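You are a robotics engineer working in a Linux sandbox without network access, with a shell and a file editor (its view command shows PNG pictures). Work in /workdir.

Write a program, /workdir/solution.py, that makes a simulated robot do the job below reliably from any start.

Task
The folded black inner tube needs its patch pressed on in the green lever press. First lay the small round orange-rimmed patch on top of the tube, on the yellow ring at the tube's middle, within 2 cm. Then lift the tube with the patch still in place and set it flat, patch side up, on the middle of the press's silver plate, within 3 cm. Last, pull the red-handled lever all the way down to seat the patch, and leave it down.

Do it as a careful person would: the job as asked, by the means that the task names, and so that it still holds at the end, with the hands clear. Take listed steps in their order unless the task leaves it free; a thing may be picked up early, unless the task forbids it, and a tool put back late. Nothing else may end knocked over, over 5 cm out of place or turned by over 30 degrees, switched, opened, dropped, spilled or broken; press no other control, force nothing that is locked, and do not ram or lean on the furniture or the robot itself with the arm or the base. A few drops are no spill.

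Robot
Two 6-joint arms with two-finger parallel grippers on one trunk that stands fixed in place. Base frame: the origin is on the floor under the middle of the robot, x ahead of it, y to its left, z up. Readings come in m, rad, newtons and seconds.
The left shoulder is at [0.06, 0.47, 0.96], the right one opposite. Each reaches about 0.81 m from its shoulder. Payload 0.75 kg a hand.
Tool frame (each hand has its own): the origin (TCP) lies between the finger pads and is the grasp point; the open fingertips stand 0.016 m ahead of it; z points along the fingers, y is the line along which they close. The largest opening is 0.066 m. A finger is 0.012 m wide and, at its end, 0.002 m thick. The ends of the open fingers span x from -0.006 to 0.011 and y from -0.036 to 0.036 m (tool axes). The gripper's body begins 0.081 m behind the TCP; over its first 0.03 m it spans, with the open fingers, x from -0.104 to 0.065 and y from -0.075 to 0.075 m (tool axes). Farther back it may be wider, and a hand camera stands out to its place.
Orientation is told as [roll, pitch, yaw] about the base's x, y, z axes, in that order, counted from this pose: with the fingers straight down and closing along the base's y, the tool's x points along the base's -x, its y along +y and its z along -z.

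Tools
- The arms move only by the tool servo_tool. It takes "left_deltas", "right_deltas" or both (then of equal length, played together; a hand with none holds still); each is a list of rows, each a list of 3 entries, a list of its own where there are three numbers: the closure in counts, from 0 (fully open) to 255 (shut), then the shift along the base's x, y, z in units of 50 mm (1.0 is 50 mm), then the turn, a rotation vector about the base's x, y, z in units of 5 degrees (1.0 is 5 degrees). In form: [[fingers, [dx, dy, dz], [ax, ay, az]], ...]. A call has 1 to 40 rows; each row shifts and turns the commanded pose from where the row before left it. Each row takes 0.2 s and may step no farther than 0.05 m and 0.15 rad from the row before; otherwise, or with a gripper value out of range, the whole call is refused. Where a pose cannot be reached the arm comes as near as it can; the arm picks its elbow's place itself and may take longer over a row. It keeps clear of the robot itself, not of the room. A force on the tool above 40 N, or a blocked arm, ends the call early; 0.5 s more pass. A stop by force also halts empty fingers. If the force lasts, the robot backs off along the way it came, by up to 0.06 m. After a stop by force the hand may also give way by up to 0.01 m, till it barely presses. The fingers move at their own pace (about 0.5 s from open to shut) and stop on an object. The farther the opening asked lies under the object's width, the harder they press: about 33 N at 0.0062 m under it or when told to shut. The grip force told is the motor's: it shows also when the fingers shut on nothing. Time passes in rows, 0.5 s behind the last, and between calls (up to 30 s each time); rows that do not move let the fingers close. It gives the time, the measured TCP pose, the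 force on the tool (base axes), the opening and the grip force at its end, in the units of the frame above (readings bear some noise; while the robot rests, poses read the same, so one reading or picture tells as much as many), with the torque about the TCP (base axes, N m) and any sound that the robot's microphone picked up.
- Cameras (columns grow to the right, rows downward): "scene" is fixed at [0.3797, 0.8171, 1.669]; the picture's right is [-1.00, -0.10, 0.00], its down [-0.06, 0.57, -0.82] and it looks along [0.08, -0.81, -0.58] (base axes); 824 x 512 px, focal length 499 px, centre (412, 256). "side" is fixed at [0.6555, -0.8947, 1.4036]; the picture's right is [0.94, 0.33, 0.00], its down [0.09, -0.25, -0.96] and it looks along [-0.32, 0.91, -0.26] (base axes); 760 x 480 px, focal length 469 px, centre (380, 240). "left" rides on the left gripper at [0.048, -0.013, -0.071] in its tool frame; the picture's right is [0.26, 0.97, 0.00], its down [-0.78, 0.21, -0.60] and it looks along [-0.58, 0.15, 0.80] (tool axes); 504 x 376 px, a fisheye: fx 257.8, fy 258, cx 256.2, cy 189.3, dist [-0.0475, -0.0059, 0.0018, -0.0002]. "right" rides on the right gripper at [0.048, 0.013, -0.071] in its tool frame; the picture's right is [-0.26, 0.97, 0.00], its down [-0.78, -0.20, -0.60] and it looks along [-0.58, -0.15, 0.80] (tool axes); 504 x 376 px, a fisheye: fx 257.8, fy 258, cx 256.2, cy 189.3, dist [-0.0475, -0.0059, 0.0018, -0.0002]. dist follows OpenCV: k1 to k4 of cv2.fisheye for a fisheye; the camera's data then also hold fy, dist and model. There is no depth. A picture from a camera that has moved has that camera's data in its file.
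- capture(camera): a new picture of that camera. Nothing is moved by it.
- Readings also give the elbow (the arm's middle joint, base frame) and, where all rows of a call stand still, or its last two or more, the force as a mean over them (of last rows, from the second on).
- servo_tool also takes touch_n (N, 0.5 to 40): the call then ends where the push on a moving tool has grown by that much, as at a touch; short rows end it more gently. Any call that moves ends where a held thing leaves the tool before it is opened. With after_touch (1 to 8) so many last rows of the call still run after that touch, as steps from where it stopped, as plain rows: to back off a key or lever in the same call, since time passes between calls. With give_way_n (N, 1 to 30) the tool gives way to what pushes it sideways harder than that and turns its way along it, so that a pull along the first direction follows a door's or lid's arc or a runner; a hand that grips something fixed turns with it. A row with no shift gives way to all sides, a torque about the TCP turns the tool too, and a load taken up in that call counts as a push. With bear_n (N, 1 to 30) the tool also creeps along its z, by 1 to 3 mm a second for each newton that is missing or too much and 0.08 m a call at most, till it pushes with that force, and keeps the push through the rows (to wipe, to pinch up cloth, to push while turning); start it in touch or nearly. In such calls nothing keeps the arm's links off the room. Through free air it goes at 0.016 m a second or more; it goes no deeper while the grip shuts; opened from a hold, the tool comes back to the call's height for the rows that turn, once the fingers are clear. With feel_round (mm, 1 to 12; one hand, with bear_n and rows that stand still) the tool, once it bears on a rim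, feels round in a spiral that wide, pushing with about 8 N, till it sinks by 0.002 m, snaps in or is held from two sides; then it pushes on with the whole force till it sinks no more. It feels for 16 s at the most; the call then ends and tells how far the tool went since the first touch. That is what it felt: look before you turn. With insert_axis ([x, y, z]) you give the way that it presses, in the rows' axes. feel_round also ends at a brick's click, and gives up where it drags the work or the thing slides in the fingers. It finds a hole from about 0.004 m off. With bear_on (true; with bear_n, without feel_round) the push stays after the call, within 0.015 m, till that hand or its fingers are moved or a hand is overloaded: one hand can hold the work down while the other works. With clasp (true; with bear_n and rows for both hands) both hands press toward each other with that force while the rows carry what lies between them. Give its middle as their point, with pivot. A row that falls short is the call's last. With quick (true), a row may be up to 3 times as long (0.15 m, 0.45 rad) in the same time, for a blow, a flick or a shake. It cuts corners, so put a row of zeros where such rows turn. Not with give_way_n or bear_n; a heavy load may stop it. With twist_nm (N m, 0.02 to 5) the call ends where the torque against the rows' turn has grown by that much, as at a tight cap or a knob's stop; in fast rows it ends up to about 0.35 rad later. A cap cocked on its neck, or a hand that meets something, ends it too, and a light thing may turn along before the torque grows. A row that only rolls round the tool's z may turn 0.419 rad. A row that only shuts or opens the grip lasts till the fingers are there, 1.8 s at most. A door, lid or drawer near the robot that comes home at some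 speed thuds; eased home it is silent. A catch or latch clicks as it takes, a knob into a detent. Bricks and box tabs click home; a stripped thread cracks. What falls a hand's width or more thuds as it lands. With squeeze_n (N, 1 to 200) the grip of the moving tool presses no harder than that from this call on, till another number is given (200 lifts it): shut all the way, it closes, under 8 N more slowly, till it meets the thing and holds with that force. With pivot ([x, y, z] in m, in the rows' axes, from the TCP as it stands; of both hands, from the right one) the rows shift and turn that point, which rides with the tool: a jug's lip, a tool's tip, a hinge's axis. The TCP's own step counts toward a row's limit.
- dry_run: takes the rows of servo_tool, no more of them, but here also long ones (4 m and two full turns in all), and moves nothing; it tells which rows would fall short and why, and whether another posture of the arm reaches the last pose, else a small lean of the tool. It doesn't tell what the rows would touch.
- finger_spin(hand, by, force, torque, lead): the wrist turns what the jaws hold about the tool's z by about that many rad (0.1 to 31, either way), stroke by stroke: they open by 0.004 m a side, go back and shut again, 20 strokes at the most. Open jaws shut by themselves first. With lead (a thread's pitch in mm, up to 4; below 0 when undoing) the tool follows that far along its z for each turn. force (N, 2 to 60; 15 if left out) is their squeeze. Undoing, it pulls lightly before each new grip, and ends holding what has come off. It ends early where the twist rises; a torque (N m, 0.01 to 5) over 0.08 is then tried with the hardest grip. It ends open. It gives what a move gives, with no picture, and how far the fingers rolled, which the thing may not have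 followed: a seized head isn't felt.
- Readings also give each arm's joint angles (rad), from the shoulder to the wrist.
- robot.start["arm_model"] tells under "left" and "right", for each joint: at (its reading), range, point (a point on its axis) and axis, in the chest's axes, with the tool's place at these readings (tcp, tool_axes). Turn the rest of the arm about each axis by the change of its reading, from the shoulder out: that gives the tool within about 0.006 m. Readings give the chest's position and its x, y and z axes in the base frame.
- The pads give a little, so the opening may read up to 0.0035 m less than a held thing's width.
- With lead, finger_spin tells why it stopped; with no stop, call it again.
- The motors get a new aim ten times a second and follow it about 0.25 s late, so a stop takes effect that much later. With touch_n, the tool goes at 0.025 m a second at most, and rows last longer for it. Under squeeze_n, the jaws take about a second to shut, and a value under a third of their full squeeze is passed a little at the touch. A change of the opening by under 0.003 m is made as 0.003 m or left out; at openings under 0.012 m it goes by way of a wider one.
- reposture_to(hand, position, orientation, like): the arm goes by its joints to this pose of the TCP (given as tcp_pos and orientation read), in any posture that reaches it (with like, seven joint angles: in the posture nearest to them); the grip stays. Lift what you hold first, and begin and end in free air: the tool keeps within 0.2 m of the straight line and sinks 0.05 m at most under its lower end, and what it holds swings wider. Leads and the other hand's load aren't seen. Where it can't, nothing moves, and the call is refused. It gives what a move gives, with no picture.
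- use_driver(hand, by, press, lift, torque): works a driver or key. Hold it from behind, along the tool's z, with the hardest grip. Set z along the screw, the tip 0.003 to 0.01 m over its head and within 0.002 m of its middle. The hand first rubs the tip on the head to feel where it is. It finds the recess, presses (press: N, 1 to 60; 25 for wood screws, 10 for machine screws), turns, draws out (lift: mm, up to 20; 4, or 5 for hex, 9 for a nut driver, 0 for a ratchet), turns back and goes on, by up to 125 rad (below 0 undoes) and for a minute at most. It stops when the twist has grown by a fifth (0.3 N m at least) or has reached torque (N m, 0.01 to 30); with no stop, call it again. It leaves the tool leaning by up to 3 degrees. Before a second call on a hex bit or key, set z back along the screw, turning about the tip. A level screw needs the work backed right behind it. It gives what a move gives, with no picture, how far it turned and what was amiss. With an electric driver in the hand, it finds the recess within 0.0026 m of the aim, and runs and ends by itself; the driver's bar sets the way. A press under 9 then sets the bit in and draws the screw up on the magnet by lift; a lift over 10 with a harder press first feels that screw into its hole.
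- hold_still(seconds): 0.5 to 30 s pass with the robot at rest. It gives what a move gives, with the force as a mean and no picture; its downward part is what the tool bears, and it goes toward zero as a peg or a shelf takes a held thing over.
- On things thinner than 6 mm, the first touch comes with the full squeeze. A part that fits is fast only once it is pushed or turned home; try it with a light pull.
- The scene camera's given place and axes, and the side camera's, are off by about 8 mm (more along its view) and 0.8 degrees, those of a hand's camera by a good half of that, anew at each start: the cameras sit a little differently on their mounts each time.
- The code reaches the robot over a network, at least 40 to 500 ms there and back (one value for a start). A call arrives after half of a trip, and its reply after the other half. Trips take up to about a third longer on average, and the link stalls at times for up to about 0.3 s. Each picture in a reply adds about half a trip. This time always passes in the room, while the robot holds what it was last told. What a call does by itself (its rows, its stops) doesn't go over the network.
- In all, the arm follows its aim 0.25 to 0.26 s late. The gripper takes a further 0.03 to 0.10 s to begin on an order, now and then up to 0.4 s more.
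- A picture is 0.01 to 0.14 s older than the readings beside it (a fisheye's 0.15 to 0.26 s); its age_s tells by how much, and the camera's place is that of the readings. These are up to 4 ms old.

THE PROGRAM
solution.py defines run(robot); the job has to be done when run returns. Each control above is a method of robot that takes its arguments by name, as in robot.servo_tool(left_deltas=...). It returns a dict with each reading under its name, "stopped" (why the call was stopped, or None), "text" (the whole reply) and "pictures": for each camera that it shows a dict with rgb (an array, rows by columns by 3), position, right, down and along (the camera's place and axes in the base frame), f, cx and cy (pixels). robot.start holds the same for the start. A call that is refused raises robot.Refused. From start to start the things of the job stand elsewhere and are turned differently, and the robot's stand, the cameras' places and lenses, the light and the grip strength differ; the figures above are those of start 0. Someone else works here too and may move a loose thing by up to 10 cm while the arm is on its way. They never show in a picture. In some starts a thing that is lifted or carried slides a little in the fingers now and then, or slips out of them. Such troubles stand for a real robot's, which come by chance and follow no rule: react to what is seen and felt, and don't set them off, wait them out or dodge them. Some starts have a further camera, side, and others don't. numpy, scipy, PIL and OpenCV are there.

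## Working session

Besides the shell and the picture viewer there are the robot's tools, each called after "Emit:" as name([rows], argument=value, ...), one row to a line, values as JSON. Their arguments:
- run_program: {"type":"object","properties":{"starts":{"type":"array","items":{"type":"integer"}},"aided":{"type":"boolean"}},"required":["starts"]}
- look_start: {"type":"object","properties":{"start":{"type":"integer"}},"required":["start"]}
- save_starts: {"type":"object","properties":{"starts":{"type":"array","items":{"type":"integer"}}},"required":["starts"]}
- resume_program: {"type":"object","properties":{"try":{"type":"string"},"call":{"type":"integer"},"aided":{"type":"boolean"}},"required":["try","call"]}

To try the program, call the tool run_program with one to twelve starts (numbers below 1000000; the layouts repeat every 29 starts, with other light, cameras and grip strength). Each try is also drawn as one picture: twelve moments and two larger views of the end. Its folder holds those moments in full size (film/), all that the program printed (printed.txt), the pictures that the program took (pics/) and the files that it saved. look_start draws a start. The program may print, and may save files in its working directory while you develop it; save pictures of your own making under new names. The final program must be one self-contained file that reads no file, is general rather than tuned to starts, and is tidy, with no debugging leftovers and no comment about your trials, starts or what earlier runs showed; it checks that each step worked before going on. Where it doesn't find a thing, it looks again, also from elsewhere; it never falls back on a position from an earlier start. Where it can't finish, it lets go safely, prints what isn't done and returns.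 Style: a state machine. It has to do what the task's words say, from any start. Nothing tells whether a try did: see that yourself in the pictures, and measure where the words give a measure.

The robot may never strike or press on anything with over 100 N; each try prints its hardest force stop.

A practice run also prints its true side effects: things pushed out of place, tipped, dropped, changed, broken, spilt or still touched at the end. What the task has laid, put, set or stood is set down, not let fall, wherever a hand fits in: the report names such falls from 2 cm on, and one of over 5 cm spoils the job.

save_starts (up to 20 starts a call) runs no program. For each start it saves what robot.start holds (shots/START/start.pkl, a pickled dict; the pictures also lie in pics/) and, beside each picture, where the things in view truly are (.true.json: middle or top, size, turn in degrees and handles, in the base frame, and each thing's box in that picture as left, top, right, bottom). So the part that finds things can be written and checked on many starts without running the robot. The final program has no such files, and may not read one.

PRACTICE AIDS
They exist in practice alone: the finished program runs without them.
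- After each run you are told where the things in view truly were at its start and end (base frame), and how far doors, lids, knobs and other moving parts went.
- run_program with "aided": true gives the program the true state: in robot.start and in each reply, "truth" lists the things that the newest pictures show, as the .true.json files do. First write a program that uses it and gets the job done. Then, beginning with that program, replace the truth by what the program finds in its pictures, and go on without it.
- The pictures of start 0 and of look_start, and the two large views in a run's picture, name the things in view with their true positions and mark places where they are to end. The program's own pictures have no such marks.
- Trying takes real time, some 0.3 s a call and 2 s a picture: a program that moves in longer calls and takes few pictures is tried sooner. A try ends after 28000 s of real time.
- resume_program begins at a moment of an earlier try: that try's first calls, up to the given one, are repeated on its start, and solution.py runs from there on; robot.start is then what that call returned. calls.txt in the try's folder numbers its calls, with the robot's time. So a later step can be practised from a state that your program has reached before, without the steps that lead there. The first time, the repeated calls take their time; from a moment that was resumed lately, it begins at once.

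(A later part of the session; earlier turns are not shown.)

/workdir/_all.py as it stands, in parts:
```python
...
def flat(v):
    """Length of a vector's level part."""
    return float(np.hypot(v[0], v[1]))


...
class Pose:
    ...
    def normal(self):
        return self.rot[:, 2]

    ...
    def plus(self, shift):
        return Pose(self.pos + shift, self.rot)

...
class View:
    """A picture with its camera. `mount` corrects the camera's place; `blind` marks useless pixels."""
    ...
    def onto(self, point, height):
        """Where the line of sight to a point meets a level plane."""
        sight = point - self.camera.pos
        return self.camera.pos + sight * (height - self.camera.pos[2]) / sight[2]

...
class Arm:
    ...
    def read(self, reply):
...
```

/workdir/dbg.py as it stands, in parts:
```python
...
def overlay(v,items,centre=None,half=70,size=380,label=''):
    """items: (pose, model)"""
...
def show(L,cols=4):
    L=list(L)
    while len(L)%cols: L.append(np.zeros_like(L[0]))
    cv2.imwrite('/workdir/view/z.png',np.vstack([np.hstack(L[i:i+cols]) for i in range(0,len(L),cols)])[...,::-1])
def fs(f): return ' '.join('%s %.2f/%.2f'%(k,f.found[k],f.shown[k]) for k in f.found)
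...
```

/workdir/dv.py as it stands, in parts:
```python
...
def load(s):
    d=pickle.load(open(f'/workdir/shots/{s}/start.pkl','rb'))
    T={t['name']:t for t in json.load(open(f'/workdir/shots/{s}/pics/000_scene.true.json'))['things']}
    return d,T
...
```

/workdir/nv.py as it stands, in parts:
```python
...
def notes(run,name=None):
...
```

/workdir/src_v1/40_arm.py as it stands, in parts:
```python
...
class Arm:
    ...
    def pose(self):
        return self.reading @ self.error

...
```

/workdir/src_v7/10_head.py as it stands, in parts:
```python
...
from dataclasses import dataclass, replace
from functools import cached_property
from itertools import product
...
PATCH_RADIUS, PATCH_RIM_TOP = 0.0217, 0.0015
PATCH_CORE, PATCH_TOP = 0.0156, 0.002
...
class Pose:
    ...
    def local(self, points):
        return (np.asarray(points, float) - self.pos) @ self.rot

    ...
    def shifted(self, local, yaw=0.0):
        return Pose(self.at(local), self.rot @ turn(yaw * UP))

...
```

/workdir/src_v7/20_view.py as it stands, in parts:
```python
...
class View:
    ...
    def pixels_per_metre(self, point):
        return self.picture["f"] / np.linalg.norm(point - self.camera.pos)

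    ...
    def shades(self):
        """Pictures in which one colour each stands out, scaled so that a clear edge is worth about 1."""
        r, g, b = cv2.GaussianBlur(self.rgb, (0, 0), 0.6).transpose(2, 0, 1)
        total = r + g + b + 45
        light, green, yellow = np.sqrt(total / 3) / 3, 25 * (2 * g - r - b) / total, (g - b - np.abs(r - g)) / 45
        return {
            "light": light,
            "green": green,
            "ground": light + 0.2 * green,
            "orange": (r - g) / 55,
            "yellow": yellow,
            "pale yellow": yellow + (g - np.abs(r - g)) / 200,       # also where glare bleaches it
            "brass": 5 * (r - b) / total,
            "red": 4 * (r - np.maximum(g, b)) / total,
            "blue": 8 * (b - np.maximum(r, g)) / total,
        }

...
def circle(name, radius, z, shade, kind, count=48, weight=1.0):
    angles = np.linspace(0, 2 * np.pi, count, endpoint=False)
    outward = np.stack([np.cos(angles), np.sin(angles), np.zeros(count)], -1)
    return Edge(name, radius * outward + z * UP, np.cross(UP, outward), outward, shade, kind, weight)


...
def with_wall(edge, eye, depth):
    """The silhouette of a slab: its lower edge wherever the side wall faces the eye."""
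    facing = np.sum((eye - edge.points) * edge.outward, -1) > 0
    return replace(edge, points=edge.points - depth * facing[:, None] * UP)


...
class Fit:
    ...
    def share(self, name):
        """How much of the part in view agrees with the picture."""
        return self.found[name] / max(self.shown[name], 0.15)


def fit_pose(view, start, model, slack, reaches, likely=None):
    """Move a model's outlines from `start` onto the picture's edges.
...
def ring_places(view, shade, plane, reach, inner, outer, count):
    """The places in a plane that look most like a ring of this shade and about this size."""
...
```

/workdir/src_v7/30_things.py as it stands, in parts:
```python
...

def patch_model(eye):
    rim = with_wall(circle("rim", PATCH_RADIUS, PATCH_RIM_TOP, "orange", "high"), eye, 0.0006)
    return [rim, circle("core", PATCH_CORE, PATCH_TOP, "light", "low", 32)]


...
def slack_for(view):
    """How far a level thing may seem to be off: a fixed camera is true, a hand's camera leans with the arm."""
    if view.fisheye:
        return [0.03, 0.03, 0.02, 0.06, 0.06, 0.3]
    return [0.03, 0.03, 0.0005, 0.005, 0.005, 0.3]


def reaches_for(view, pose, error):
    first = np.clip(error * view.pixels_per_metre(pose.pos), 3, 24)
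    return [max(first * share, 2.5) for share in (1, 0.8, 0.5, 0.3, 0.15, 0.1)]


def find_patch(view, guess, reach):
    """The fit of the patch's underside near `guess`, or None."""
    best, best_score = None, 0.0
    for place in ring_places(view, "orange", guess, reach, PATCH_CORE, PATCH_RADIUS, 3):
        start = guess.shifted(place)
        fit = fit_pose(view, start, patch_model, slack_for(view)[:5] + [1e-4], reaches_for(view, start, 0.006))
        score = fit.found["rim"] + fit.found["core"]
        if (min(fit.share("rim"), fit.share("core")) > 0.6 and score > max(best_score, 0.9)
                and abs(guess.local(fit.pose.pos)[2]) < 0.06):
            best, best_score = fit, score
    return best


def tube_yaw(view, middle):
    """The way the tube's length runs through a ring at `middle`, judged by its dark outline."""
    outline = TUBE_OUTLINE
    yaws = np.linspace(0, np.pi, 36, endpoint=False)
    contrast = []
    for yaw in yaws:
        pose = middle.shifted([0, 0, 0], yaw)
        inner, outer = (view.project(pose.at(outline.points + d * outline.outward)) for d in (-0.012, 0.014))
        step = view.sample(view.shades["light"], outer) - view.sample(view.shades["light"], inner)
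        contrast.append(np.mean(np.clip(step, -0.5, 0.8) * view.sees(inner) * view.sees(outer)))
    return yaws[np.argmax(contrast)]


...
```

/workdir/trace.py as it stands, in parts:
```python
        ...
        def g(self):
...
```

```bash
cd /workdir && python3 - <<'E'
import re
p='src/20_view.py'; s=open(p).read()
s=s.replace('''            "yellow": yellow,
''','''            "cream": (np.minimum(r, g) - b) / 40,
            "yellow": yellow,
''')
open(p,'w').write(s)
p='src/30_things.py'; s=open(p).read()
s=s.replace('''def patch_model(eye):
    rim = with_wall(circle("rim", PATCH_RADIUS, PATCH_RIM_TOP, "orange", "high"), eye, 0.0006)
    return [rim, circle("core", PATCH_CORE, PATCH_TOP, "light", "low", 32)]
''','''def patch_model(eye, colour="orange"):
    rim = with_wall(circle("rim", PATCH_RADIUS, PATCH_RIM_TOP, colour, "high"), eye, 0.0006)
    return [rim, circle("core", PATCH_CORE, PATCH_TOP, "light", "low", 32)]
''')
old=s[s.index('def find_patch('):s.index('def tube_yaw(')]
new='''def find_patch(view, guess, reach):
    """The fit of the patch's underside near `guess`, or None.
    Glare bleaches its rim to cream, and only a close view tells that from the ring on the tube."""
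    fit = fit_patch(view, guess, reach, "orange")
    if fit is None and view.fisheye and view.pixels_per_metre(guess.pos) > 800:
        return fit_patch(view, guess, reach, "cream")
    return fit


def fit_patch(view, guess, reach, colour):
    model, best, best_score = partial(patch_model, colour=colour), None, 0.0
    for place in ring_places(view, colour, guess, reach, PATCH_CORE, PATCH_RADIUS, 3):
        start = guess.shifted(place)
        fit = fit_pose(view, start, model, slack_for(view)[:5] + [1e-4], reaches_for(view, start, 0.006))
        score = fit.found["rim"] + fit.found["core"]
        if (min(fit.share("rim"), fit.share("core")) > 0.6 and score > max(best_score, 0.9)
                and abs(guess.local(fit.pose.pos)[2]) < 0.06):
            best, best_score = fit, score
    return best


'''
s=s.replace(old,new); open(p,'w').write(s)
p='src/10_head.py'; s=open(p).read()
s=s.replace('from functools import cached_property','from functools import cached_property, partial'); open(p,'w').write(s)
E
cat > t_br3.py <<'E'
from nv import *
for n in notes('042_start951298','patch'):
    v=n['view']; g=n['guess']
    if not v.fisheye or n['ok'] or g is None: continue
    f=find_patch(v,g,0.14)
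    print(n['idx'],round(v.pixels_per_metre(g.pos)),f and (np.round(g.local(f.pose.pos)*1e3).astype(int),fs(f),round(np.degrees(f.pose.tilt),1)))
E
python3 t_br3.py; ls runs/037_start3044; cat trace.py | head -60
```

```text
36 1053 (array([-5,  3,  6]), 'rim 1.00/1.00 core 1.00/1.00', np.float64(3.3))
38 1082 (array([-5,  8, 11]), 'rim 1.00/1.00 core 0.78/1.00', np.float64(3.3))
43 1755 None
53 2057 (array([ 2, -2, -1]), 'rim 0.98/1.00 core 1.00/1.00', np.float64(0.9))
86 1066 (array([-8, -1, 10]), 'rim 0.85/1.00 core 0.94/1.00', np.float64(1.3))
119 996 (array([1, 8, 9]), 'rim 0.71/1.00 core 0.88/1.00', np.float64(3.0))
121 962 None
123 992 (array([1, 0, 2]), 'rim 0.92/1.00 core 1.00/1.00', np.float64(2.0))
125 973 (array([-2,  2,  5]), 'rim 0.92/1.00 core 1.00/1.00', np.float64(1.4))
127 971 (array([-7,  5,  9]), 'rim 0.79/1.00 core 1.00/1.00', np.float64(1.0))
131 974 (array([ 28, -14,   3]), 'rim 0.85/1.00 core 1.00/1.00', np.float64(2.3))
157 965 (array([-19,   9,   7]), 'rim 0.77/1.00 core 0.91/1.00', np.float64(2.6))
159 958 (array([-14,   9,   3]), 'rim 0.88/1.00 core 1.00/1.00', np.float64(0.9))
161 967 (array([-6, -1,  6]), 'rim 0.94/1.00 core 1.00/1.00', np.float64(1.1))
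163 961 (array([-13,   6,  14]), 'rim 0.88/1.00 core 0.72/1.00', np.float64(0.9))
165 988 (array([-3,  4,  6]), 'rim 0.98/1.00 core 1.00/1.00', np.float64(1.0))
167 979 (array([-2, -1,  3]), 'rim 0.92/1.00 core 1.00/1.00', np.float64(1.3))
169 985 (array([-13,  -6,  12]), 'rim 0.85/1.00 core 0.66/1.00', np.float64(1.1))
172 965 (array([-13,   2,  13]), 'rim 0.90/1.00 core 0.84/1.00', np.float64(0.5))
174 979 (array([ 0, -1,  2]), 'rim 0.88/1.00 core 1.00/1.00', np.float64(1.8))
176 971 (array([ 0, -2,  2]), 'rim 0.92/1.00 core 1.00/1.00', np.float64(1.8))
178 976 (array([-9, -8, 10]), 'rim 0.79/1.00 core 0.97/1.00', np.float64(1.5))
181 967 None
205 992 (array([-2,  0,  4]), 'rim 0.88/1.00 core 1.00/1.00', np.float64(1.3))
207 957 (array([-7,  1,  8]), 'rim 0.90/1.00 core 1.00/1.00', np.float64(1.1))
209 972 (array([-5,  5,  8]), 'rim 1.00/1.00 core 0.94/1.00', np.float64(0.6))
211 968 (array([-7, -3,  8]), 'rim 0.94/1.00 core 0.97/1.00', np.float64(1.0))
213 975 (array([-2, -4,  4]), 'rim 0.88/1.00 core 1.00/1.00', np.float64(1.1))
217 968 (array([16, -9,  5]), 'rim 0.92/1.00 core 1.00/1.00', np.float64(1.8))
219 977 (array([20, -9,  2]), 'rim 0.83/1.00 core 1.00/1.00', np.float64(2.0))
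221 973 (array([ 19, -10,   2]), 'rim 0.90/1.00 core 1.00/1.00', np.float64(1.8))
223 973 (array([ 16, -13,   5]), 'rim 0.92/1.00 core 1.00/1.00', np.float64(0.9))
227 957 (array([16, -8,  5]), 'rim 0.85/1.00 core 0.97/1.00', np.float64(2.3))
229 988 (array([18, -7,  4]), 'rim 0.94/1.00 core 1.00/1.00', np.float64(1.4))
231 977 (array([ 19, -10,   3]), 'rim 0.94/1.00 core 1.00/1.00', np.float64(1.6))
233 975 (array([ 19, -11,   2]), 'rim 0.85/1.00 core 1.00/1.00', np.float64(1.1))
236 962 (array([-1, -2,  3]), 'rim 0.83/1.00 core 1.00/1.00', np.float64(2.1))
238 975 (array([-1,  0,  5]), 'rim 0.92/1.00 core 1.00/1.00', np.float64(1.2))
240 969 (array([-1, -4,  4]), 'rim 0.88/1.00 core 1.00/1.00', np.float64(1.7))
242 976 (array([-11, -12,  15]), 'rim 0.88/1.00 core 0.66/1.00', np.float64(0.8))
246 959 (array([ 4, -5, 14]), 'rim 0.92/1.00 core 0.72/1.00', np.float64(0.5))
248 976 (array([20, -8,  2]), 'rim 0.88/1.00 core 1.00/1.00', np.float64(2.4))
250 977 (array([ 19, -10,   2]), 'rim 0.90/1.00 core 1.00/1.00', np.float64(1.8))
252 976 (array([ 19, -11,   3]), 'rim 0.88/1.00 core 1.00/1.00', np.float64(1.5))
255 970 (array([-12,   3,  12]), 'rim 0.88/1.00 core 0.78/1.00', np.float64(0.9))
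257 977 (array([-2,  2,  4]), 'rim 0.94/1.00 core 1.00/1.00', np.float64(1.1))
259 967 (array([-3, -1,  4]), 'rim 0.94/1.00 core 1.00/1.00', np.float64(1.4))
261 979 (array([-5, -5,  7]), 'rim 0.88/1.00 core 1.00/1.00', np.float64(1.0))
264 967 (array([-10,   2,  11]), 'rim 0.92/1.00 core 0.75/1.00', np.float64(0.8))
266 978 (array([-1,  1,  3]), 'rim 0.92/1.00 core 1.00/1.00', np.float64(1.6))
268 981 (array([ 0, -1,  2]), 'rim 0.94/1.00 core 1.00/1.00', np.float64(1.9))
270 979 (array([-10,  -9,  12]), 'rim 0.88/1.00 core 0.91/1.00', np.float64(0.6))
274 959 (array([ 5, -6, 14]), 'rim 0.92/1.00 core 0.81/1.00', np.float64(0.7))
276 977 (array([19, -9,  3]), 'rim 0.92/1.00 core 1.00/1.00', np.float64(2.0))
278 976 (array([ 19, -10,   2]), 'rim 0.92/1.00 core 1.00/1.00', np.float64(1.9))
280 977 (array([ 17, -13,   4]), 'rim 0.88/1.00 core 1.00/1.00', np.float64(1.2))
283 967 (array([-12,   3,  12]), 'rim 0.88/1.00 core 0.84/1.00', np.float64(1.4))
285 974 (array([-1,  1,  3]), 'rim 0.90/1.00 core 1.00/1.00', np.float64(1.8))
287 972 (array([-4, -1,  4]), 'rim 0.92/1.00 core 1.00/1.00', np.float64(1.6))
289 976 (array([-4, -3,  5]), 'rim 0.85/1.00 core 1.00/1.00', np.float64(1.1))
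293 966 (array([15, -9,  6]), 'rim 0.81/1.00 core 0.97/1.00', np.float64(1.8))
295 971 (array([11, -1, 12]), 'rim 0.92/1.00 core 0.72/1.00', np.float64(1.0))
297 981 (array([ 20, -11,   3]), 'rim 0.92/1.00 core 1.00/1.00', np.float64(2.1))
299 974 (array([ 17, -14,   5]), 'rim 0.90/1.00 core 1.00/1.00', np.float64(1.1))
302 968 (array([-9,  2,  9]), 'rim 0.94/1.00 core 1.00/1.00', np.float64(0.8))
304 969 (array([-6,  6,  7]), 'rim 0.94/1.00 core 0.91/1.00', np.float64(1.4))
306 970 (array([-5, -1,  5]), 'rim 0.98/1.00 core 1.00/1.00', np.float64(1.2))
308 984 (array([-3, -2,  3]), 'rim 0.79/1.00 core 1.00/1.00', np.float64(0.9))
312 956 (array([16, -8,  4]), 'rim 0.90/1.00 core 1.00/1.00', np.float64(2.1))
314 977 (array([17, -7,  4]), 'rim 0.90/1.00 core 1.00/1.00', np.float64(1.7))
316 969 (array([ 15, -10,   5]), 'rim 0.94/1.00 core 1.00/1.00', np.float64(2.0))
318 970 (array([ 16, -12,   4]), 'rim 0.85/1.00 core 1.00/1.00', np.float64(0.7))
322 950 (array([12, -5,  9]), 'rim 0.75/1.00 core 0.88/1.00', np.float64(2.7))
324 983 (array([19, -6,  4]), 'rim 0.92/1.00 core 1.00/1.00', np.float64(1.8))
calls.txt
film
film.png
log.pkl
miss.pkl
notes.pkl
pics
printed.txt
solution.py
trace.txt

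# ---- dev only
import time as _time
_run=run
def run(robot):
    rec=Rec(robot); job=Job(rec); rec.notes=[]
    N={'patch':'tube patch','tube':'folded inner tube','press':'vulcaniser plate'}
    def tnow():
        for n,k,r in reversed(rec.log):
            if 't' in r: return r['t']
    def say(*a): print('%3d %5.1f'%(len(rec.log)-1,tnow()),*a,file=OUT); 
    OUT=open('trace.txt','w'); brief=[]
    def wrapstate(name):
        f=getattr(Job,name)
        def g(self):
            x=''
            if name in('pick','carry') and self.plan: x='%s %s tilt %d az %d cost %.2f %s'%(self.load.name,self.arm.side,round(np.degrees(self.plan.approach[1])),np.degrees(self.plan.approach[0]),self.plan.cost,'RELAY' if self.plan.relay else '')
            if name=='withdraw': x='w %.1f'%(self.arm.opening*1e3)
            if name=='release_lever': x='angle %.1f'%np.degrees(self.world.lever)
            if name not in ('decide',):
                say(name.upper(),x)
                brief.append(name+('(%s %s %d%s)'%(self.load.name,self.arm.side[0],round(np.degrees(self.plan.approach[1])),' R'*self.plan.relay) if name=='pick' else '(%.0f)'%(self.arm.opening*1e3) if name=='withdraw' else '(%.0f)'%np.degrees(self.world.lever) if name=='release_lever' else ''))
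            try: return f(self)
            except Stopped as e: say('  STOPPED',str(e)[:90]); brief.append('STOP'); raise
        g.__name__=name; setattr(Job,name,g)
    for n in 'survey search_press search_bench decide inspect pick lift abandon_grasp put_down carry set_down withdraw recover grip_lever pull_lever release_lever check_lever look_again check_tube finish'.split(): wrapstate(n)
    _s=World.sight
    def sight(self,thing,view,arm=None):
        guess=thing.pose; cam=view.camera; ok=_s(self,thing,view,arm)
        rec.notes.append((len(rec.log)-1,thing.name,ok,guess and (guess.pos,guess.rot),(cam.pos,cam.rot),(view.camera.pos,view.camera.rot),ok and (thing.pose.pos,thing.pose.rot),np.packbits(view.blind>0)))
        if thing.name=='tub':
            if ok and guess and flat(guess.pos-thing.pose.pos)>.025: say('   tub moved',mm(thing.pose.pos-guess.pos))
            return ok
        x=''
        if ok:
            t=rec.T.get(N.get(thing.name)); pl=rec.T.get(N['press'])
            if t and pl and thing is not self.press: x='err %s'%mm(self.press.pose.local(thing.pose.pos)[:2]-np.array(t['centre'])[:2]+pl['top'][:2])
            if arm:
                x+=' cam %s'%(np.round((view.camera.pos-cam.pos)*1e3).tolist())
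                if thing.pose.tilt>1e-3: x+=' ASKEW %.1f'%np.degrees(thing.pose.tilt)
                if thing is job.load and flat(arm.pose.pos-thing.pose.at(thing.grip))<.07:
                    F=Pose.level(thing.pose.at(thing.grip),azimuth_of(arm.pose)); x+=' tip %s roll %.1f'%(mm(F.local(arm.pose.at(TIP))),np.degrees(arm.pose.rot[2,1]))
        if job.hold and arm:
            h=arm.pose@job.hold; x+=' held-goal %s tilt %.1f w %.1f'%(mm(h.pos-job.destination()) if thing.pose else '',np.degrees(h.tilt),arm.opening*1e3)
            t=rec.T.get(N[job.load.name])
            if t: x+=' z %.3f true %s %s'%(h.pos[2]-job.load.rise,t['foot_top_z'][0],t['tilt'])
        say('   saw' if ok else '   no',thing.name,x)
        return ok
    World.sight=sight
    _h=Job.sight_handle
    def sh(self):
        was=self.world.lever; r=_h(self)
        if was>0: brief.append('H%s'%('-' if r is None else '%.1f'%np.degrees(lever_angle_of((r-self.hinge)@self.world.press.pose.rot))))
        say('   handle',r is not None and mm(r-handle_pose(self.world.press.pose,was).pos)); return r
    Job.sight_handle=sh
    inject(job,brief)
    _f=Arm.follow; MISS=[]
    def follow(self,path,speed):
        d=np.linalg.norm(path[-1].pos-self.pose.pos); _f(self,path,speed); MISS.append((speed,d,*(self.pose.pos-path[-1].pos)))
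    Arm.follow=follow
```

```bash
cd /workdir && cat > t_gain.py <<'E'
from nv import *
import os
from multiprocessing import Pool
def gained(v,k):
    p=dict(v.picture); p['rgb']=np.clip(np.asarray(p['rgb'],np.float32)*k,0,255).astype(np.uint8)
    w=View(p); w.camera=v.camera; w.blind=v.blind; return w
GAINS=(1.0,1.35,1.7)
def one(run):
    out=[]; rng=np.random.default_rng(1); cv2.setNumThreads(1)
    N=list(notes(run))
    for n in N:
        v=n['view']
        if not v.fisheye or not n['ok']: continue
        v.camera=n['cam2']
        if n['name']=='patch' and rng.random()<.5:
            g=n['res'].plus(np.r_[rng.normal(size=2)*.006,0]); ref=fit_patch(v,g,.14,'orange')
            if ref is None: continue
            for k in GAINS[1:]:
                w=gained(v,k); a=fit_patch(w,g,.14,'orange'); b=a or find_patch(w,g,.14)
                e=lambda f: np.nan if f is None else flat(w.onto(f.pose.pos,ref.pose.pos[2])-ref.pose.pos)
                out.append(('pos',run,n['idx'],k,w.pixels_per_metre(g.pos),e(a),e(b)))
        if n['name']=='tube':
            P=n['T'].get('tube patch'); U=n['T'].get('folded inner tube')
            if not P or not U or flat(np.array(P['centre'])-U['centre'])<.1 or n['idx']>25: continue
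            if v.pixels_per_metre(n['res'].pos)<780 or rng.random()<.4: continue
            for k in GAINS:
                w=gained(v,k); g=n['res']
                a=fit_patch(w,g,.03,'orange'); b=fit_patch(w,g,.03,'cream')
                near=lambda f: f is not None and flat(w.onto(f.pose.pos,g.pos[2])-g.pos)<.05
                out.append(('neg',run,n['idx'],k,w.pixels_per_metre(g.pos),near(a),near(b)))
    return out
if __name__=='__main__':
    runs=[os.path.basename(os.path.dirname(f)) for p in sys.argv[1:] for f in sorted(glob.glob(f'runs/{p}*/notes.pkl'))]
    R=sum(Pool(2).map(one,runs,1),[]); pickle.dump(R,open('gain.pkl','wb'))
    for k in GAINS:
        A=np.array([r[4:] for r in R if r[0]=='pos' and r[3]==k],float)
        if len(A):
            new=np.isnan(A[:,1])&~np.isnan(A[:,2])
            print('gain',k,'n',len(A),'old found',np.mean(~np.isnan(A[:,1])).round(2),'new',np.mean(~np.isnan(A[:,2])).round(2),'old err',np.nanpercentile(A[:,1],[50,95,100]).round(4),'fallback err',np.percentile(A[new,2],[50,95,100]).round(4) if new.any() else '')
        B=[r for r in R if r[0]=='neg' and r[3]==k]
        print('   neg',len(B),'orange',sum(r[5] for r in B),'cream',[(r[1],r[2],round(r[4])) for r in B if r[6]])
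E
time python3 t_gain.py 037 038 039
```

```text
   neg 50 orange 0 cream [('037_start3044', 18, 1204), ('037_start3073', 20, 1319), ('037_start3131', 20, 1316), ('037_start3276', 18, 1212), ('037_start3305', 18, 1190), ('038_start129307', 3, 788), ('038_start41017', 3, 784), ('038_start52384', 5, 785)]
gain 1.35 n 232 old found 0.76 new 0.93 old err [0.0002 0.0021 0.0031] fallback err [0.0004 0.0016 0.0027]
   neg 50 orange 0 cream [('037_start3044', 18, 1204), ('037_start3073', 3, 821), ('037_start3073', 20, 1319), ('037_start3160', 20, 1255), ('037_start3189', 3, 857), ('037_start3276', 18, 1212), ('037_start3305', 18, 1190), ('038_start129307', 3, 788), ('038_start41017', 3, 784), ('038_start52384', 5, 785), ('038_start63901', 5, 842), ('039_start266045', 13, 845)]
gain 1.7 n 232 old found 0.34 new 0.66 old err [0.001  0.002  0.0028] fallback err [0.0005 0.0015 0.0022]
   neg 50 orange 0 cream [('037_start2029', 3, 809), ('037_start3044', 3, 871), ('037_start3044', 18, 1204), ('037_start3073', 3, 821), ('037_start3073', 20, 1319), ('037_start3131', 3, 841), ('037_start3131', 20, 1316), ('037_start3160', 3, 820), ('037_start3218', 4, 848), ('037_start3218', 21, 1341), ('037_start3247', 3, 836), ('037_start3276', 18, 1212), ('038_start129307', 3, 788), ('038_start151971', 4, 853), ('038_start41017', 3, 784), ('039_start266045', 13, 845)]
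real	0m46.111s
user	1m25.568s
sys	0m2.417s
```

```bash
cd /workdir && cat > t_g2.py <<'E'
from t_gain import *
R=pickle.load(open('gain.pkl','rb')); ims=[]
for r in R:
    if r[0]=='neg' and r[6]:
        n=[n for n in notes(r[1],'tube') if n['idx']==r[2]][0]; v=n['view']; v.camera=n['cam2']; w=gained(v,r[3]); g=n['res']
        f=fit_patch(w,g,.03,'cream'); print(r[1:4],round(r[4]),np.round(g.local(f.pose.pos)*1e3).astype(int),fs(f))
        if len(ims)<20: ims.append(overlay(w,[(f.pose,partial(patch_model,colour='cream'))],half=50,size=250,label=str(r[2])))
show(ims,5)
E
python3 t_g2.py
```

```text
('037_start2029', 3, 1.7) 809 [-24  74  48] rim 0.67/0.75 core 0.62/0.69
('037_start3044', 3, 1.7) 871 [-22  66  45] rim 0.79/0.79 core 0.47/0.75
('037_start3044', 18, 1.0) 1204 [-11  11   2] rim 0.48/0.56 core 0.44/0.53
('037_start3044', 18, 1.35) 1204 [-11  11   2] rim 0.48/0.56 core 0.44/0.53
('037_start3044', 18, 1.7) 1204 [-11  11   2] rim 0.48/0.56 core 0.47/0.53
('037_start3073', 3, 1.35) 821 [-24  70  46] rim 0.73/0.75 core 0.41/0.62
('037_start3073', 3, 1.7) 821 [-16  57  35] rim 0.62/0.75 core 0.62/0.69
('037_start3073', 20, 1.0) 1319 [-18  12   3] rim 0.54/0.54 core 0.38/0.53
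('037_start3073', 20, 1.35) 1319 [-19  13   3] rim 0.54/0.54 core 0.38/0.53
('037_start3073', 20, 1.7) 1319 [-23  15   4] rim 0.56/0.56 core 0.41/0.56
('037_start3131', 3, 1.7) 841 [-25  72  49] rim 0.79/0.79 core 0.59/0.78
('037_start3131', 20, 1.0) 1316 [-19  12   3] rim 0.54/0.54 core 0.38/0.56
('037_start3131', 20, 1.7) 1316 [-27  16   4] rim 0.54/0.54 core 0.38/0.56
('037_start3160', 3, 1.7) 820 [-27  75  53] rim 0.81/0.81 core 0.72/0.81
('037_start3160', 20, 1.35) 1255 [-25  15   4] rim 0.54/0.54 core 0.38/0.56
('037_start3189', 3, 1.35) 857 [-22  72  50] rim 0.88/0.88 core 0.62/0.84
('037_start3218', 4, 1.7) 848 [-20  72  48] rim 0.83/0.83 core 0.59/0.78
('037_start3218', 21, 1.7) 1341 [-14  22   7] rim 0.54/0.56 core 0.38/0.53
('037_start3247', 3, 1.7) 836 [-22  75  51] rim 0.73/0.73 core 0.50/0.69
('037_start3276', 18, 1.0) 1212 [-19  14   5] rim 0.58/0.60 core 0.47/0.62
('037_start3276', 18, 1.35) 1212 [-20  15   5] rim 0.56/0.60 core 0.50/0.62
('037_start3276', 18, 1.7) 1212 [-31  20   8] rim 0.54/0.58 core 0.53/0.62
('037_start3305', 18, 1.0) 1190 [-24  16   7] rim 0.60/0.62 core 0.50/0.69
('037_start3305', 18, 1.35) 1190 [-35  22  10] rim 0.62/0.62 core 0.56/0.62
('038_start129307', 3, 1.0) 788 [-11  74  43] rim 1.00/1.00 core 0.69/1.00
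('038_start129307', 3, 1.35) 788 [-12  78  46] rim 1.00/1.00 core 0.81/1.00
('038_start129307', 3, 1.7) 788 [-13  89  52] rim 1.00/1.00 core 0.88/1.00
('038_start151971', 4, 1.7) 853 [-25  74  49] rim 0.92/0.92 core 0.72/0.94
('038_start41017', 3, 1.0) 784 [-27  65  42] rim 0.71/0.71 core 0.38/0.53
('038_start41017', 3, 1.35) 784 [-28  67  43] rim 0.73/0.73 core 0.38/0.53
('038_start41017', 3, 1.7) 784 [-27  67  42] rim 0.67/0.73 core 0.50/0.56
('038_start52384', 5, 1.0) 785 [-34  66  40] rim 1.00/1.00 core 0.72/1.00
('038_start52384', 5, 1.35) 785 [-40  77  47] rim 1.00/1.00 core 0.94/1.00
('038_start63901', 5, 1.35) 842 [-77  28  50] rim 0.65/0.85 core 0.94/1.00
('039_start266045', 13, 1.35) 845 [-66  32  50] rim 1.00/1.00 core 0.81/1.00
('039_start266045', 13, 1.7) 845 [-68  33  52] rim 0.98/1.00 core 0.88/1.00
```

View /workdir/view/z.png

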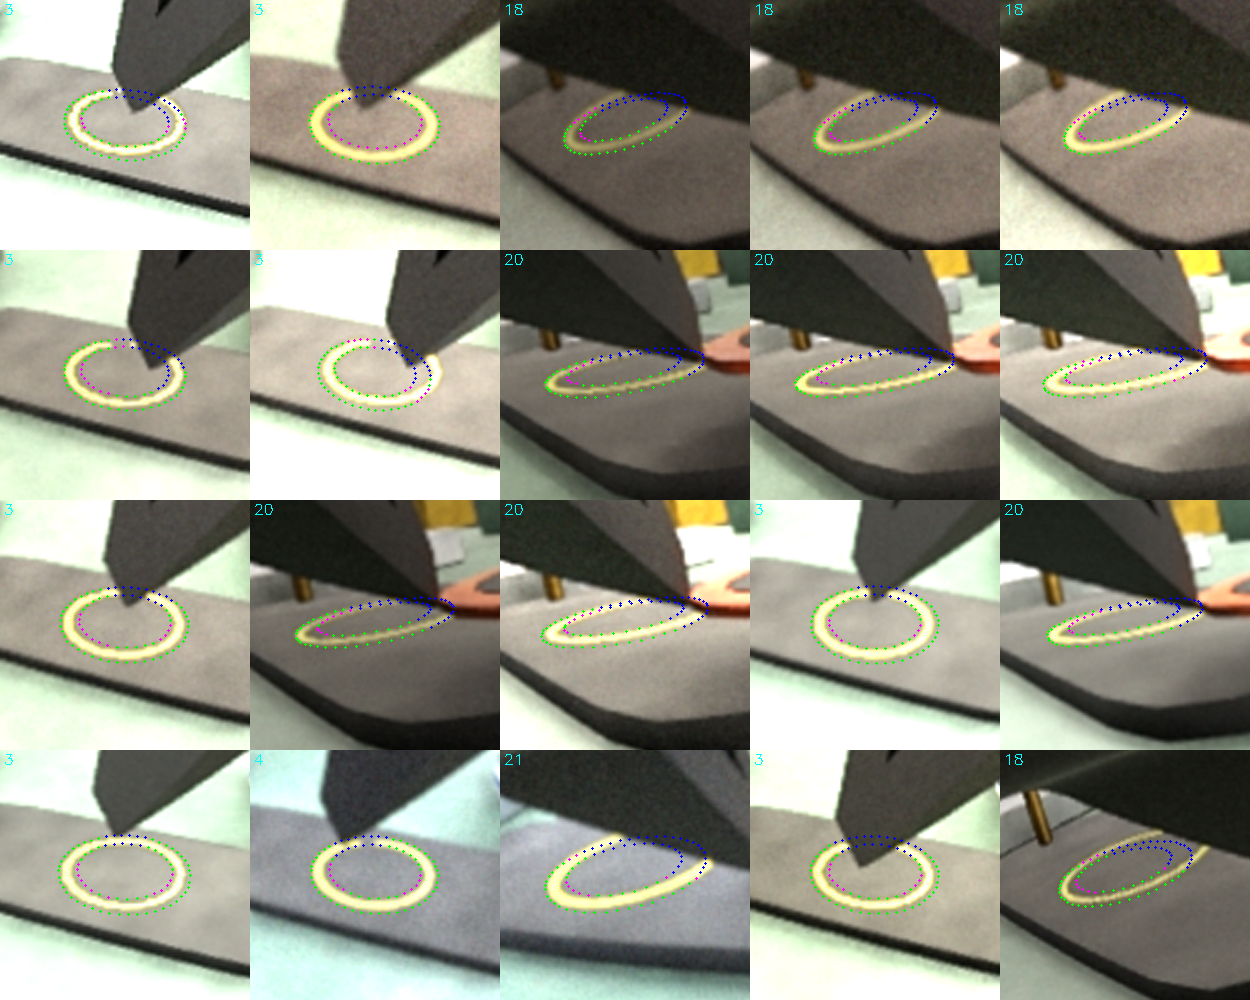

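```bash
cd /workdir && python3 - <<'E'
p='src/30_things.py'; s=open(p).read()
old=s[s.index('def find_patch('):s.index('def tube_yaw(')]
new='''def fit_patch(view, guess, reach, colour, least, off_plane):
    """The best fit with a rim of this colour that scores at least so much and lies so near the plane of `guess`."""
    model, best, best_score = partial(patch_model, colour=colour), None, least
    for place in ring_places(view, colour, guess, reach, PATCH_CORE, PATCH_RADIUS, 3):
        start = guess.shifted(place)
        fit = fit_pose(view, start, model, slack_for(view)[:5] + [1e-4], reaches_for(view, start, 0.006))
        score = fit.found["rim"] + fit.found["core"]
        if (min(fit.share("rim"), fit.share("core")) > 0.6 and score > best_score
                and abs(guess.local(fit.pose.pos)[2]) < off_plane):
            best, best_score = fit, score
    return best


def find_patch(view, guess, reach):
    """The fit of the patch's underside near `guess`, or None.
    Glare bleaches its rim to cream. Then only its size, seen whole and from near by, tells it from the ring."""
    fit = fit_patch(view, guess, reach, "orange", 0.9, 0.06)
    if fit is None and view.fisheye:
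        return fit_patch(view, guess, reach, "cream", 1.45, 0.022)
    return fit


'''
s=s.replace(old,new); s=s.replace('def patch_model(eye, colour="orange"):','def patch_model(eye, colour):'); open(p,'w').write(s)
s=open('t_gain.py').read()
s=s.replace("'orange')","'orange',.9,.06)").replace("'cream')","'cream',1.45,.022)").replace("<780 or rng.random()<.4","<300").replace("n['idx']>25","n['idx']>40")
open('t_gain.py','w').write(s)
E
python3 t_br3.py | awk '{n++; if ($3=="None") m++} END {print n, m}'; time python3 t_gain.py 033 037 038 039
```

```text
74 3
   neg 175 orange 0 cream []
gain 1.35 n 363 old found 0.76 new 0.93 old err [0.0002 0.0016 0.0031] fallback err [0.0005 0.0018 0.0028]
   neg 175 orange 0 cream []
gain 1.7 n 363 old found 0.34 new 0.7 old err [0.001  0.0018 0.0028] fallback err [0.0005 0.0022 0.0033]
   neg 175 orange 1 cream [('038_start41017', 18, 1308)]
real	1m21.102s
user	2m31.828s
sys	0m3.140s
```

```bash
cd /workdir && cat > t_gain2.py <<'E'
from t_gain import *
G=(0.5,1.0,1.2,1.45)
def two(run):
    out=[]; rng=np.random.default_rng(1); cv2.setNumThreads(1)
    for n in notes(run):
        v=n['view']
        if not v.fisheye or not n['ok'] or n['name'] not in('tube','press') or rng.random()<.8: continue
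        v.camera=n['cam2']; find,reach=(find_tube,.14) if n['name']=='tube' else (find_plate,.06)
        g=n['res'].plus(np.r_[rng.normal(size=2)*.006,0]); ref=find(v,g,reach)
        if ref is None: continue
        for k in G:
            w=gained(v,k); f=find(w,g,reach)
            out.append((n['name'],run,n['idx'],k,np.nan if f is None else flat(w.onto(f.pose.pos,ref.pose.pos[2])-ref.pose.pos)))
    return out
if __name__=='__main__':
    runs=[os.path.basename(os.path.dirname(f)) for p in sys.argv[1:] for f in sorted(glob.glob(f'runs/{p}*/notes.pkl'))]
    R=sum(Pool(2).map(two,runs,1),[]); pickle.dump(R,open('gain2.pkl','wb'))
    for nm in('tube','press'):
      for k in G:
        A=np.array([r[4] for r in R if r[0]==nm and r[3]==k],float)
        print(nm,k,len(A),'found',np.mean(~np.isnan(A)).round(2),np.nanpercentile(A,[50,95,100]).round(4))
E
time python3 t_gain2.py 037 038 039; cat fault.py; cat runs/042_start951298/trace.txt | sed -n 95,190p | cut -c1-150
```

```text
tube 0.5 101 found 1.0 [0.     0.0002 0.0005]
tube 1.0 101 found 1.0 [0. 0. 0.]
tube 1.2 101 found 1.0 [0.     0.0003 0.0009]
tube 1.45 101 found 0.99 [0.0002 0.0018 0.0024]
press 0.5 10 found 1.0 [0.0001 0.0035 0.0061]
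press 1.0 10 found 1.0 [0. 0. 0.]
press 1.2 10 found 0.9 [0.0003 0.0015 0.0019]
press 1.45 10 found 0.7 [0.0009 0.0487 0.0487]

def inject(job,brief):
    w=job.world; rg=np.random.default_rng(int(job.robot.start['pictures']['scene']['position'][0]*1e5)%100000); st={'n':0}
    F=FAULTS[rg.integers(len(FAULTS))] if FAULTS else ''
    if F: brief.append('FAULT:'+F)
    _d=Job.destination; _w=Job.withdraw
    def until_release(load,offset):
        def dest(self): return _d(self)+(offset() if self.load is load and not st['n'] and not self.plan.relay else 0)
        def withdraw(self):
            if self.hold and self.load is load and not self.plan.relay and flat((self.arm.pose@self.hold).pos-dest(self))<.02: st['n']+=1
            return _w(self)
        withdraw.__name__='withdraw'; Job.destination=dest; Job.withdraw=withdraw
    if 'offset' in F:
        o=rg.uniform(.021,.026)*heading(rg.uniform(1.5,4.7)); brief.append(str(mm(o[:2]))); until_release(w.tube,lambda:o*(flat((job.arm.pose@job.hold).pos-w.press.pose.pos)<.035 if job.hold else 0))
    if 'edge' in F:
        o=np.array([rg.uniform(-.06,.06),rg.choice([-1,1])*rg.uniform(.03,.055),0]); brief.append(str(mm(o[:2]))); until_release(w.patch,lambda:w.tube.pose.rot@(o if w.on_bench(w.tube.pose.at(o),.03) else -o))
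    if 'patchoff' in F:
        o=np.array([rg.choice([-1,1])*rg.uniform(.024,.035),rg.uniform(-.012,.012),0]); brief.append(str(mm(o[:2]))); until_release(w.patch,lambda:w.tube.pose.rot@o)
        _i=World.in_place
        def in_place(self,load):
            if load is w.patch and st['n']==1 and load.seen_by:
                if flat(w.tube.pose.pos-w.press.pose.pos)>.05: return True
                st['n']=2
            return _i(self,load)
        World.in_place=in_place
    if 'drop' in F:
        at=rg.uniform(.085,.15); brief.append('%.0f'%(at*1e3)); _go=Arm.go
        def go(self,*path,**k):
            if job.hold and job.load is w.tube and not st['n'] and len(path)>1:
                cut=[i for i,p in enumerate(path) if flat((p@job.hold).pos-w.press.pose.pos)<at]
                if cut:
                    st['n']=1; _go(self,*path[:cut[0]+1],**k); self.set_opening(.012); return
            _go(self,*path,**k)
        Arm.go=go
    if 'stop' in F or 'pslip' in F:
        _go2=Arm.go; L=w.tube if 'stop' in F else w.patch; at2=rg.uniform(.1,.15); e=rg.uniform(-.008,.015)
        def bad(p):
            if L is w.tube: return flat(p.pos-w.press.pose.pos)<at2
            return np.all(np.abs(w.tube.pose.local(p.pos)[:2])<TUBE_HALF+e)
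        def go2(self,*path,**k):
            if job.hold and job.load is L and not st.get('s') and len(path)>1:
                cut=[i for i,p in enumerate(path) if bad(p@job.hold)]
                if cut:
                    st['s']=1; _go2(self,*path[:cut[0]+1],**k)
                    if L is w.tube: raise Stopped('injected')
                    self.set_opening(.05); return
            _go2(self,*path,**k)
        Arm.go=go2
    if 'lever' in F:
        at=np.radians(rg.uniform(8,30)); brief.append('%.0f'%np.degrees(at)); _p=Arm.play
        def play(self,poses,**k):
            if w.lever>at and not st.get('l'): st['l']=1; self.set_opening(.06); self.opening=0; return True
            return _p(self,poses,**k)
        Arm.play=play
    if 'blind' in F: job.cameras=[]
112 159.9    watch swing 1.3 held-goal [0.1, -0.2, 15.5] z 0.915 tilt 0.2 w 6.1 err [16.1, -5.2] true 0.911 1
112 159.9 SET_DOWN 
114 161.8    watch swing 1.3 held-goal [0.9, 2.6, 1.5] z 0.902 tilt 0.5 w 6.1 err [18.0, -5.4] true 0.9 0
114 161.8 WITHDRAW w 6.1
117 166.4 INSPECT 
119 169.6    no press 
119 169.6    saw tube err [9.9, -3.5] cam [0.0, -0.0, -0.0] tip [-35.6, -32.9, 104.0] roll -1.1
119 169.6    no patch 
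121 171.8    no press 
121 171.8    saw tube err [9.9, -2.3] cam [0.0, -0.0, -1.0] tip [-42.1, -39.6, 108.5] roll 0.1
121 171.8    no patch 
123 174.7    saw press  cam [-6.0, -1.0, 0.0]
123 174.7    saw tube err [0.6, -1.2] cam [-1.0, 0.0, 0.0] tip [-30.5, 0.6, 100.7] roll -1.5
123 174.7    no patch 
125 178.7    no press 
125 178.7    saw tube err [8.0, -3.8] cam [-0.0, 0.0, -1.0]
125 178.7    no patch 
127 181.6    no press 
127 181.6    saw tube err [12.2, -3.9] cam [-0.0, -0.0, 0.0]
127 181.6    no patch 
127 181.6 SURVEY 
128 181.6    no patch 
129 181.6    saw patch err [-19.3, 10.7]
129 181.6 INSPECT 
131 190.1    saw press  cam [-2.0, 1.0, 2.0]
131 190.1    saw tube err [1.1, -0.6] cam [-1.0, 1.0, -0.0]
131 190.1    no patch 
133 193.0    saw press  cam [1.0, -2.0, 0.0]
133 193.0    saw tube err [0.8, -1.3] cam [-0.0, 0.0, 0.0]
133 193.0    saw patch err [0.6, -1.1] cam [1.0, -0.0, -1.0]
133 193.0 PICK tube left tilt 50 az 30 cost 0.27 
136 198.8    saw tube err [13.1, -4.6] cam [-0.0, 0.0, 0.0] tip [-38.2, 11.9, 42.2] roll 2.0
138 201.0    saw tube err [14.0, -5.5] cam [-0.0, 0.0, 0.0] tip [-17.3, 4.2, 19.3] roll 0.5
140 202.9    saw tube err [14.3, -5.7] cam [-1.0, 0.0, 1.0] tip [-11.7, 0.3, 9.2] roll 0.4
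142 204.7    saw tube err [13.6, -6.3] cam [-1.0, 0.0, 0.0] tip [-2.4, 0.0, -0.4] roll 0.1
142 204.7 LIFT 
146 208.2    watch swing 0.3 held-goal [-2.1, 0.6, 17.2] z 0.917 tilt 0.2 w 6.2 err [12.9, -6.4] true 0.916 0
146 208.2 CARRY tube left tilt 50 az 30 cost 0.27 
148 210.6    watch swing 1.4 held-goal [-31.4, 0.1, 16.8] z 0.917 tilt 1.2 w 6.2 err [13.6, -5.8] true 0.912 2
150 212.4    watch swing 0.8 held-goal [-0.6, 1.1, 16.3] z 0.916 tilt 0.3 w 6.2 err [13.4, -5.9] true 0.914 1
150 212.4 SET_DOWN 
152 214.4    watch swing 1.4 held-goal [0.4, 1.9, 0.2] z 0.900 tilt 0.1 w 6.2 err [13.4, -6.1] true 0.9 0
152 214.4 WITHDRAW w 6.2
155 219.3 INSPECT 
157 222.8    no press 
157 222.8    no tube 
157 222.8    no patch 
159 225.7    saw press  cam [1.0, -1.0, -1.0]
159 225.7    no tube 
159 225.7    no patch 
161 229.7    no press 
161 229.7    saw tube err [5.3, -1.8] cam [-0.0, -0.0, 1.0]
161 229.7    no patch 
163 232.5    no press 
163 232.5    saw tube err [2.8, -2.8] cam [-0.0, 0.0, -0.0] tip [-34.5, -17.4, 111.0] roll -0.6
163 232.5    no patch 
165 235.4    no press 
165 235.4    saw tube err [2.3, -2.8] cam [0.0, 0.0, -0.0] tip [-33.2, 21.3, 100.5] roll -1.7
165 235.4    no patch 
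167 239.3    saw press  cam [-2.0, 1.0, -1.0]
167 239.3    saw tube err [0.6, -0.9] cam [-1.0, 0.0, -0.0]
167 239.3    no patch 
169 242.3    no press 
169 242.3    saw tube err [2.4, -2.0] cam [0.0, -0.0, -1.0]
169 242.3    no patch 
169 242.3 SURVEY 
170 242.3    saw patch err [2.0, -0.7]
170 242.3 INSPECT 
172 250.1    no press 
172 250.1    saw tube err [2.1, -1.4] cam [-0.0, 0.0, 1.0]
172 250.1    no patch 
174 253.0    saw press  cam [-0.0, -1.0, -1.0]
174 253.0    saw tube err [0.0, -1.0] cam [-0.0, 0.0, 1.0]
174 253.0    no patch 
176 256.9    saw press  cam [0.0, 1.0, 0.0]
176 256.9    saw tube err [0.3, -1.0] cam [-1.0, 0.0, 0.0]
176 256.9    no patch 
178 259.9    no press 
178 259.9    saw tube err [2.3, -1.6] cam [0.0, -1.0, -1.0]
178 259.9    no patch 
178 259.9 SURVEY 
179 259.9    saw patch err [2.1, -0.5]
179 259.9 INSPECT 
181 266.9    no press 
181 266.9    saw tube err [1.3, -1.1] cam [-0.0, -0.0, 1.0]
181 266.9    no patch 
183 269.9    saw press  cam [0.0, -1.0, -0.0]
183 269.9    saw tube err [-0.0, -0.9] cam [-0.0, 0.0, 0.0]
183 269.9    saw patch err [-1.0, -0.1] cam [0.0, -0.0, -1.0]
183 269.9 PICK tube left tilt 50 az 28 cost 0.28 
186 275.7    saw tube err [7.5, -4.4] cam [0.0, 0.0, 1.0] tip [-32.6, 8.2, 44.5] roll 1.7
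188 277.7    saw tube err [7.2, -5.7] cam [0.0, -0.0, -0.0] tip [-15.2, 4.3, 19.8] roll 0.5
190 279.6    saw tube err [8.0, -5.6] cam [-0.0, 0.0, 0.0] tip [-11.2, -0.4, 8.6] roll 0.2
192 281.4    saw tube err [8.1, -5.6] cam [-0.0, -0.0, -0.0] tip [-2.2, 0.1, 0.3] roll -0.5
192 281.4 LIFT 
196 284.9    watch swing -0.2 held-goal [-4.6, 1.8, 15.0] z 0.915 tilt 0.0 w 5.9 err [8.4, -6.1] true 0.915 0
real	1m26.683s
user	2m45.518s
sys	0m1.294s
```

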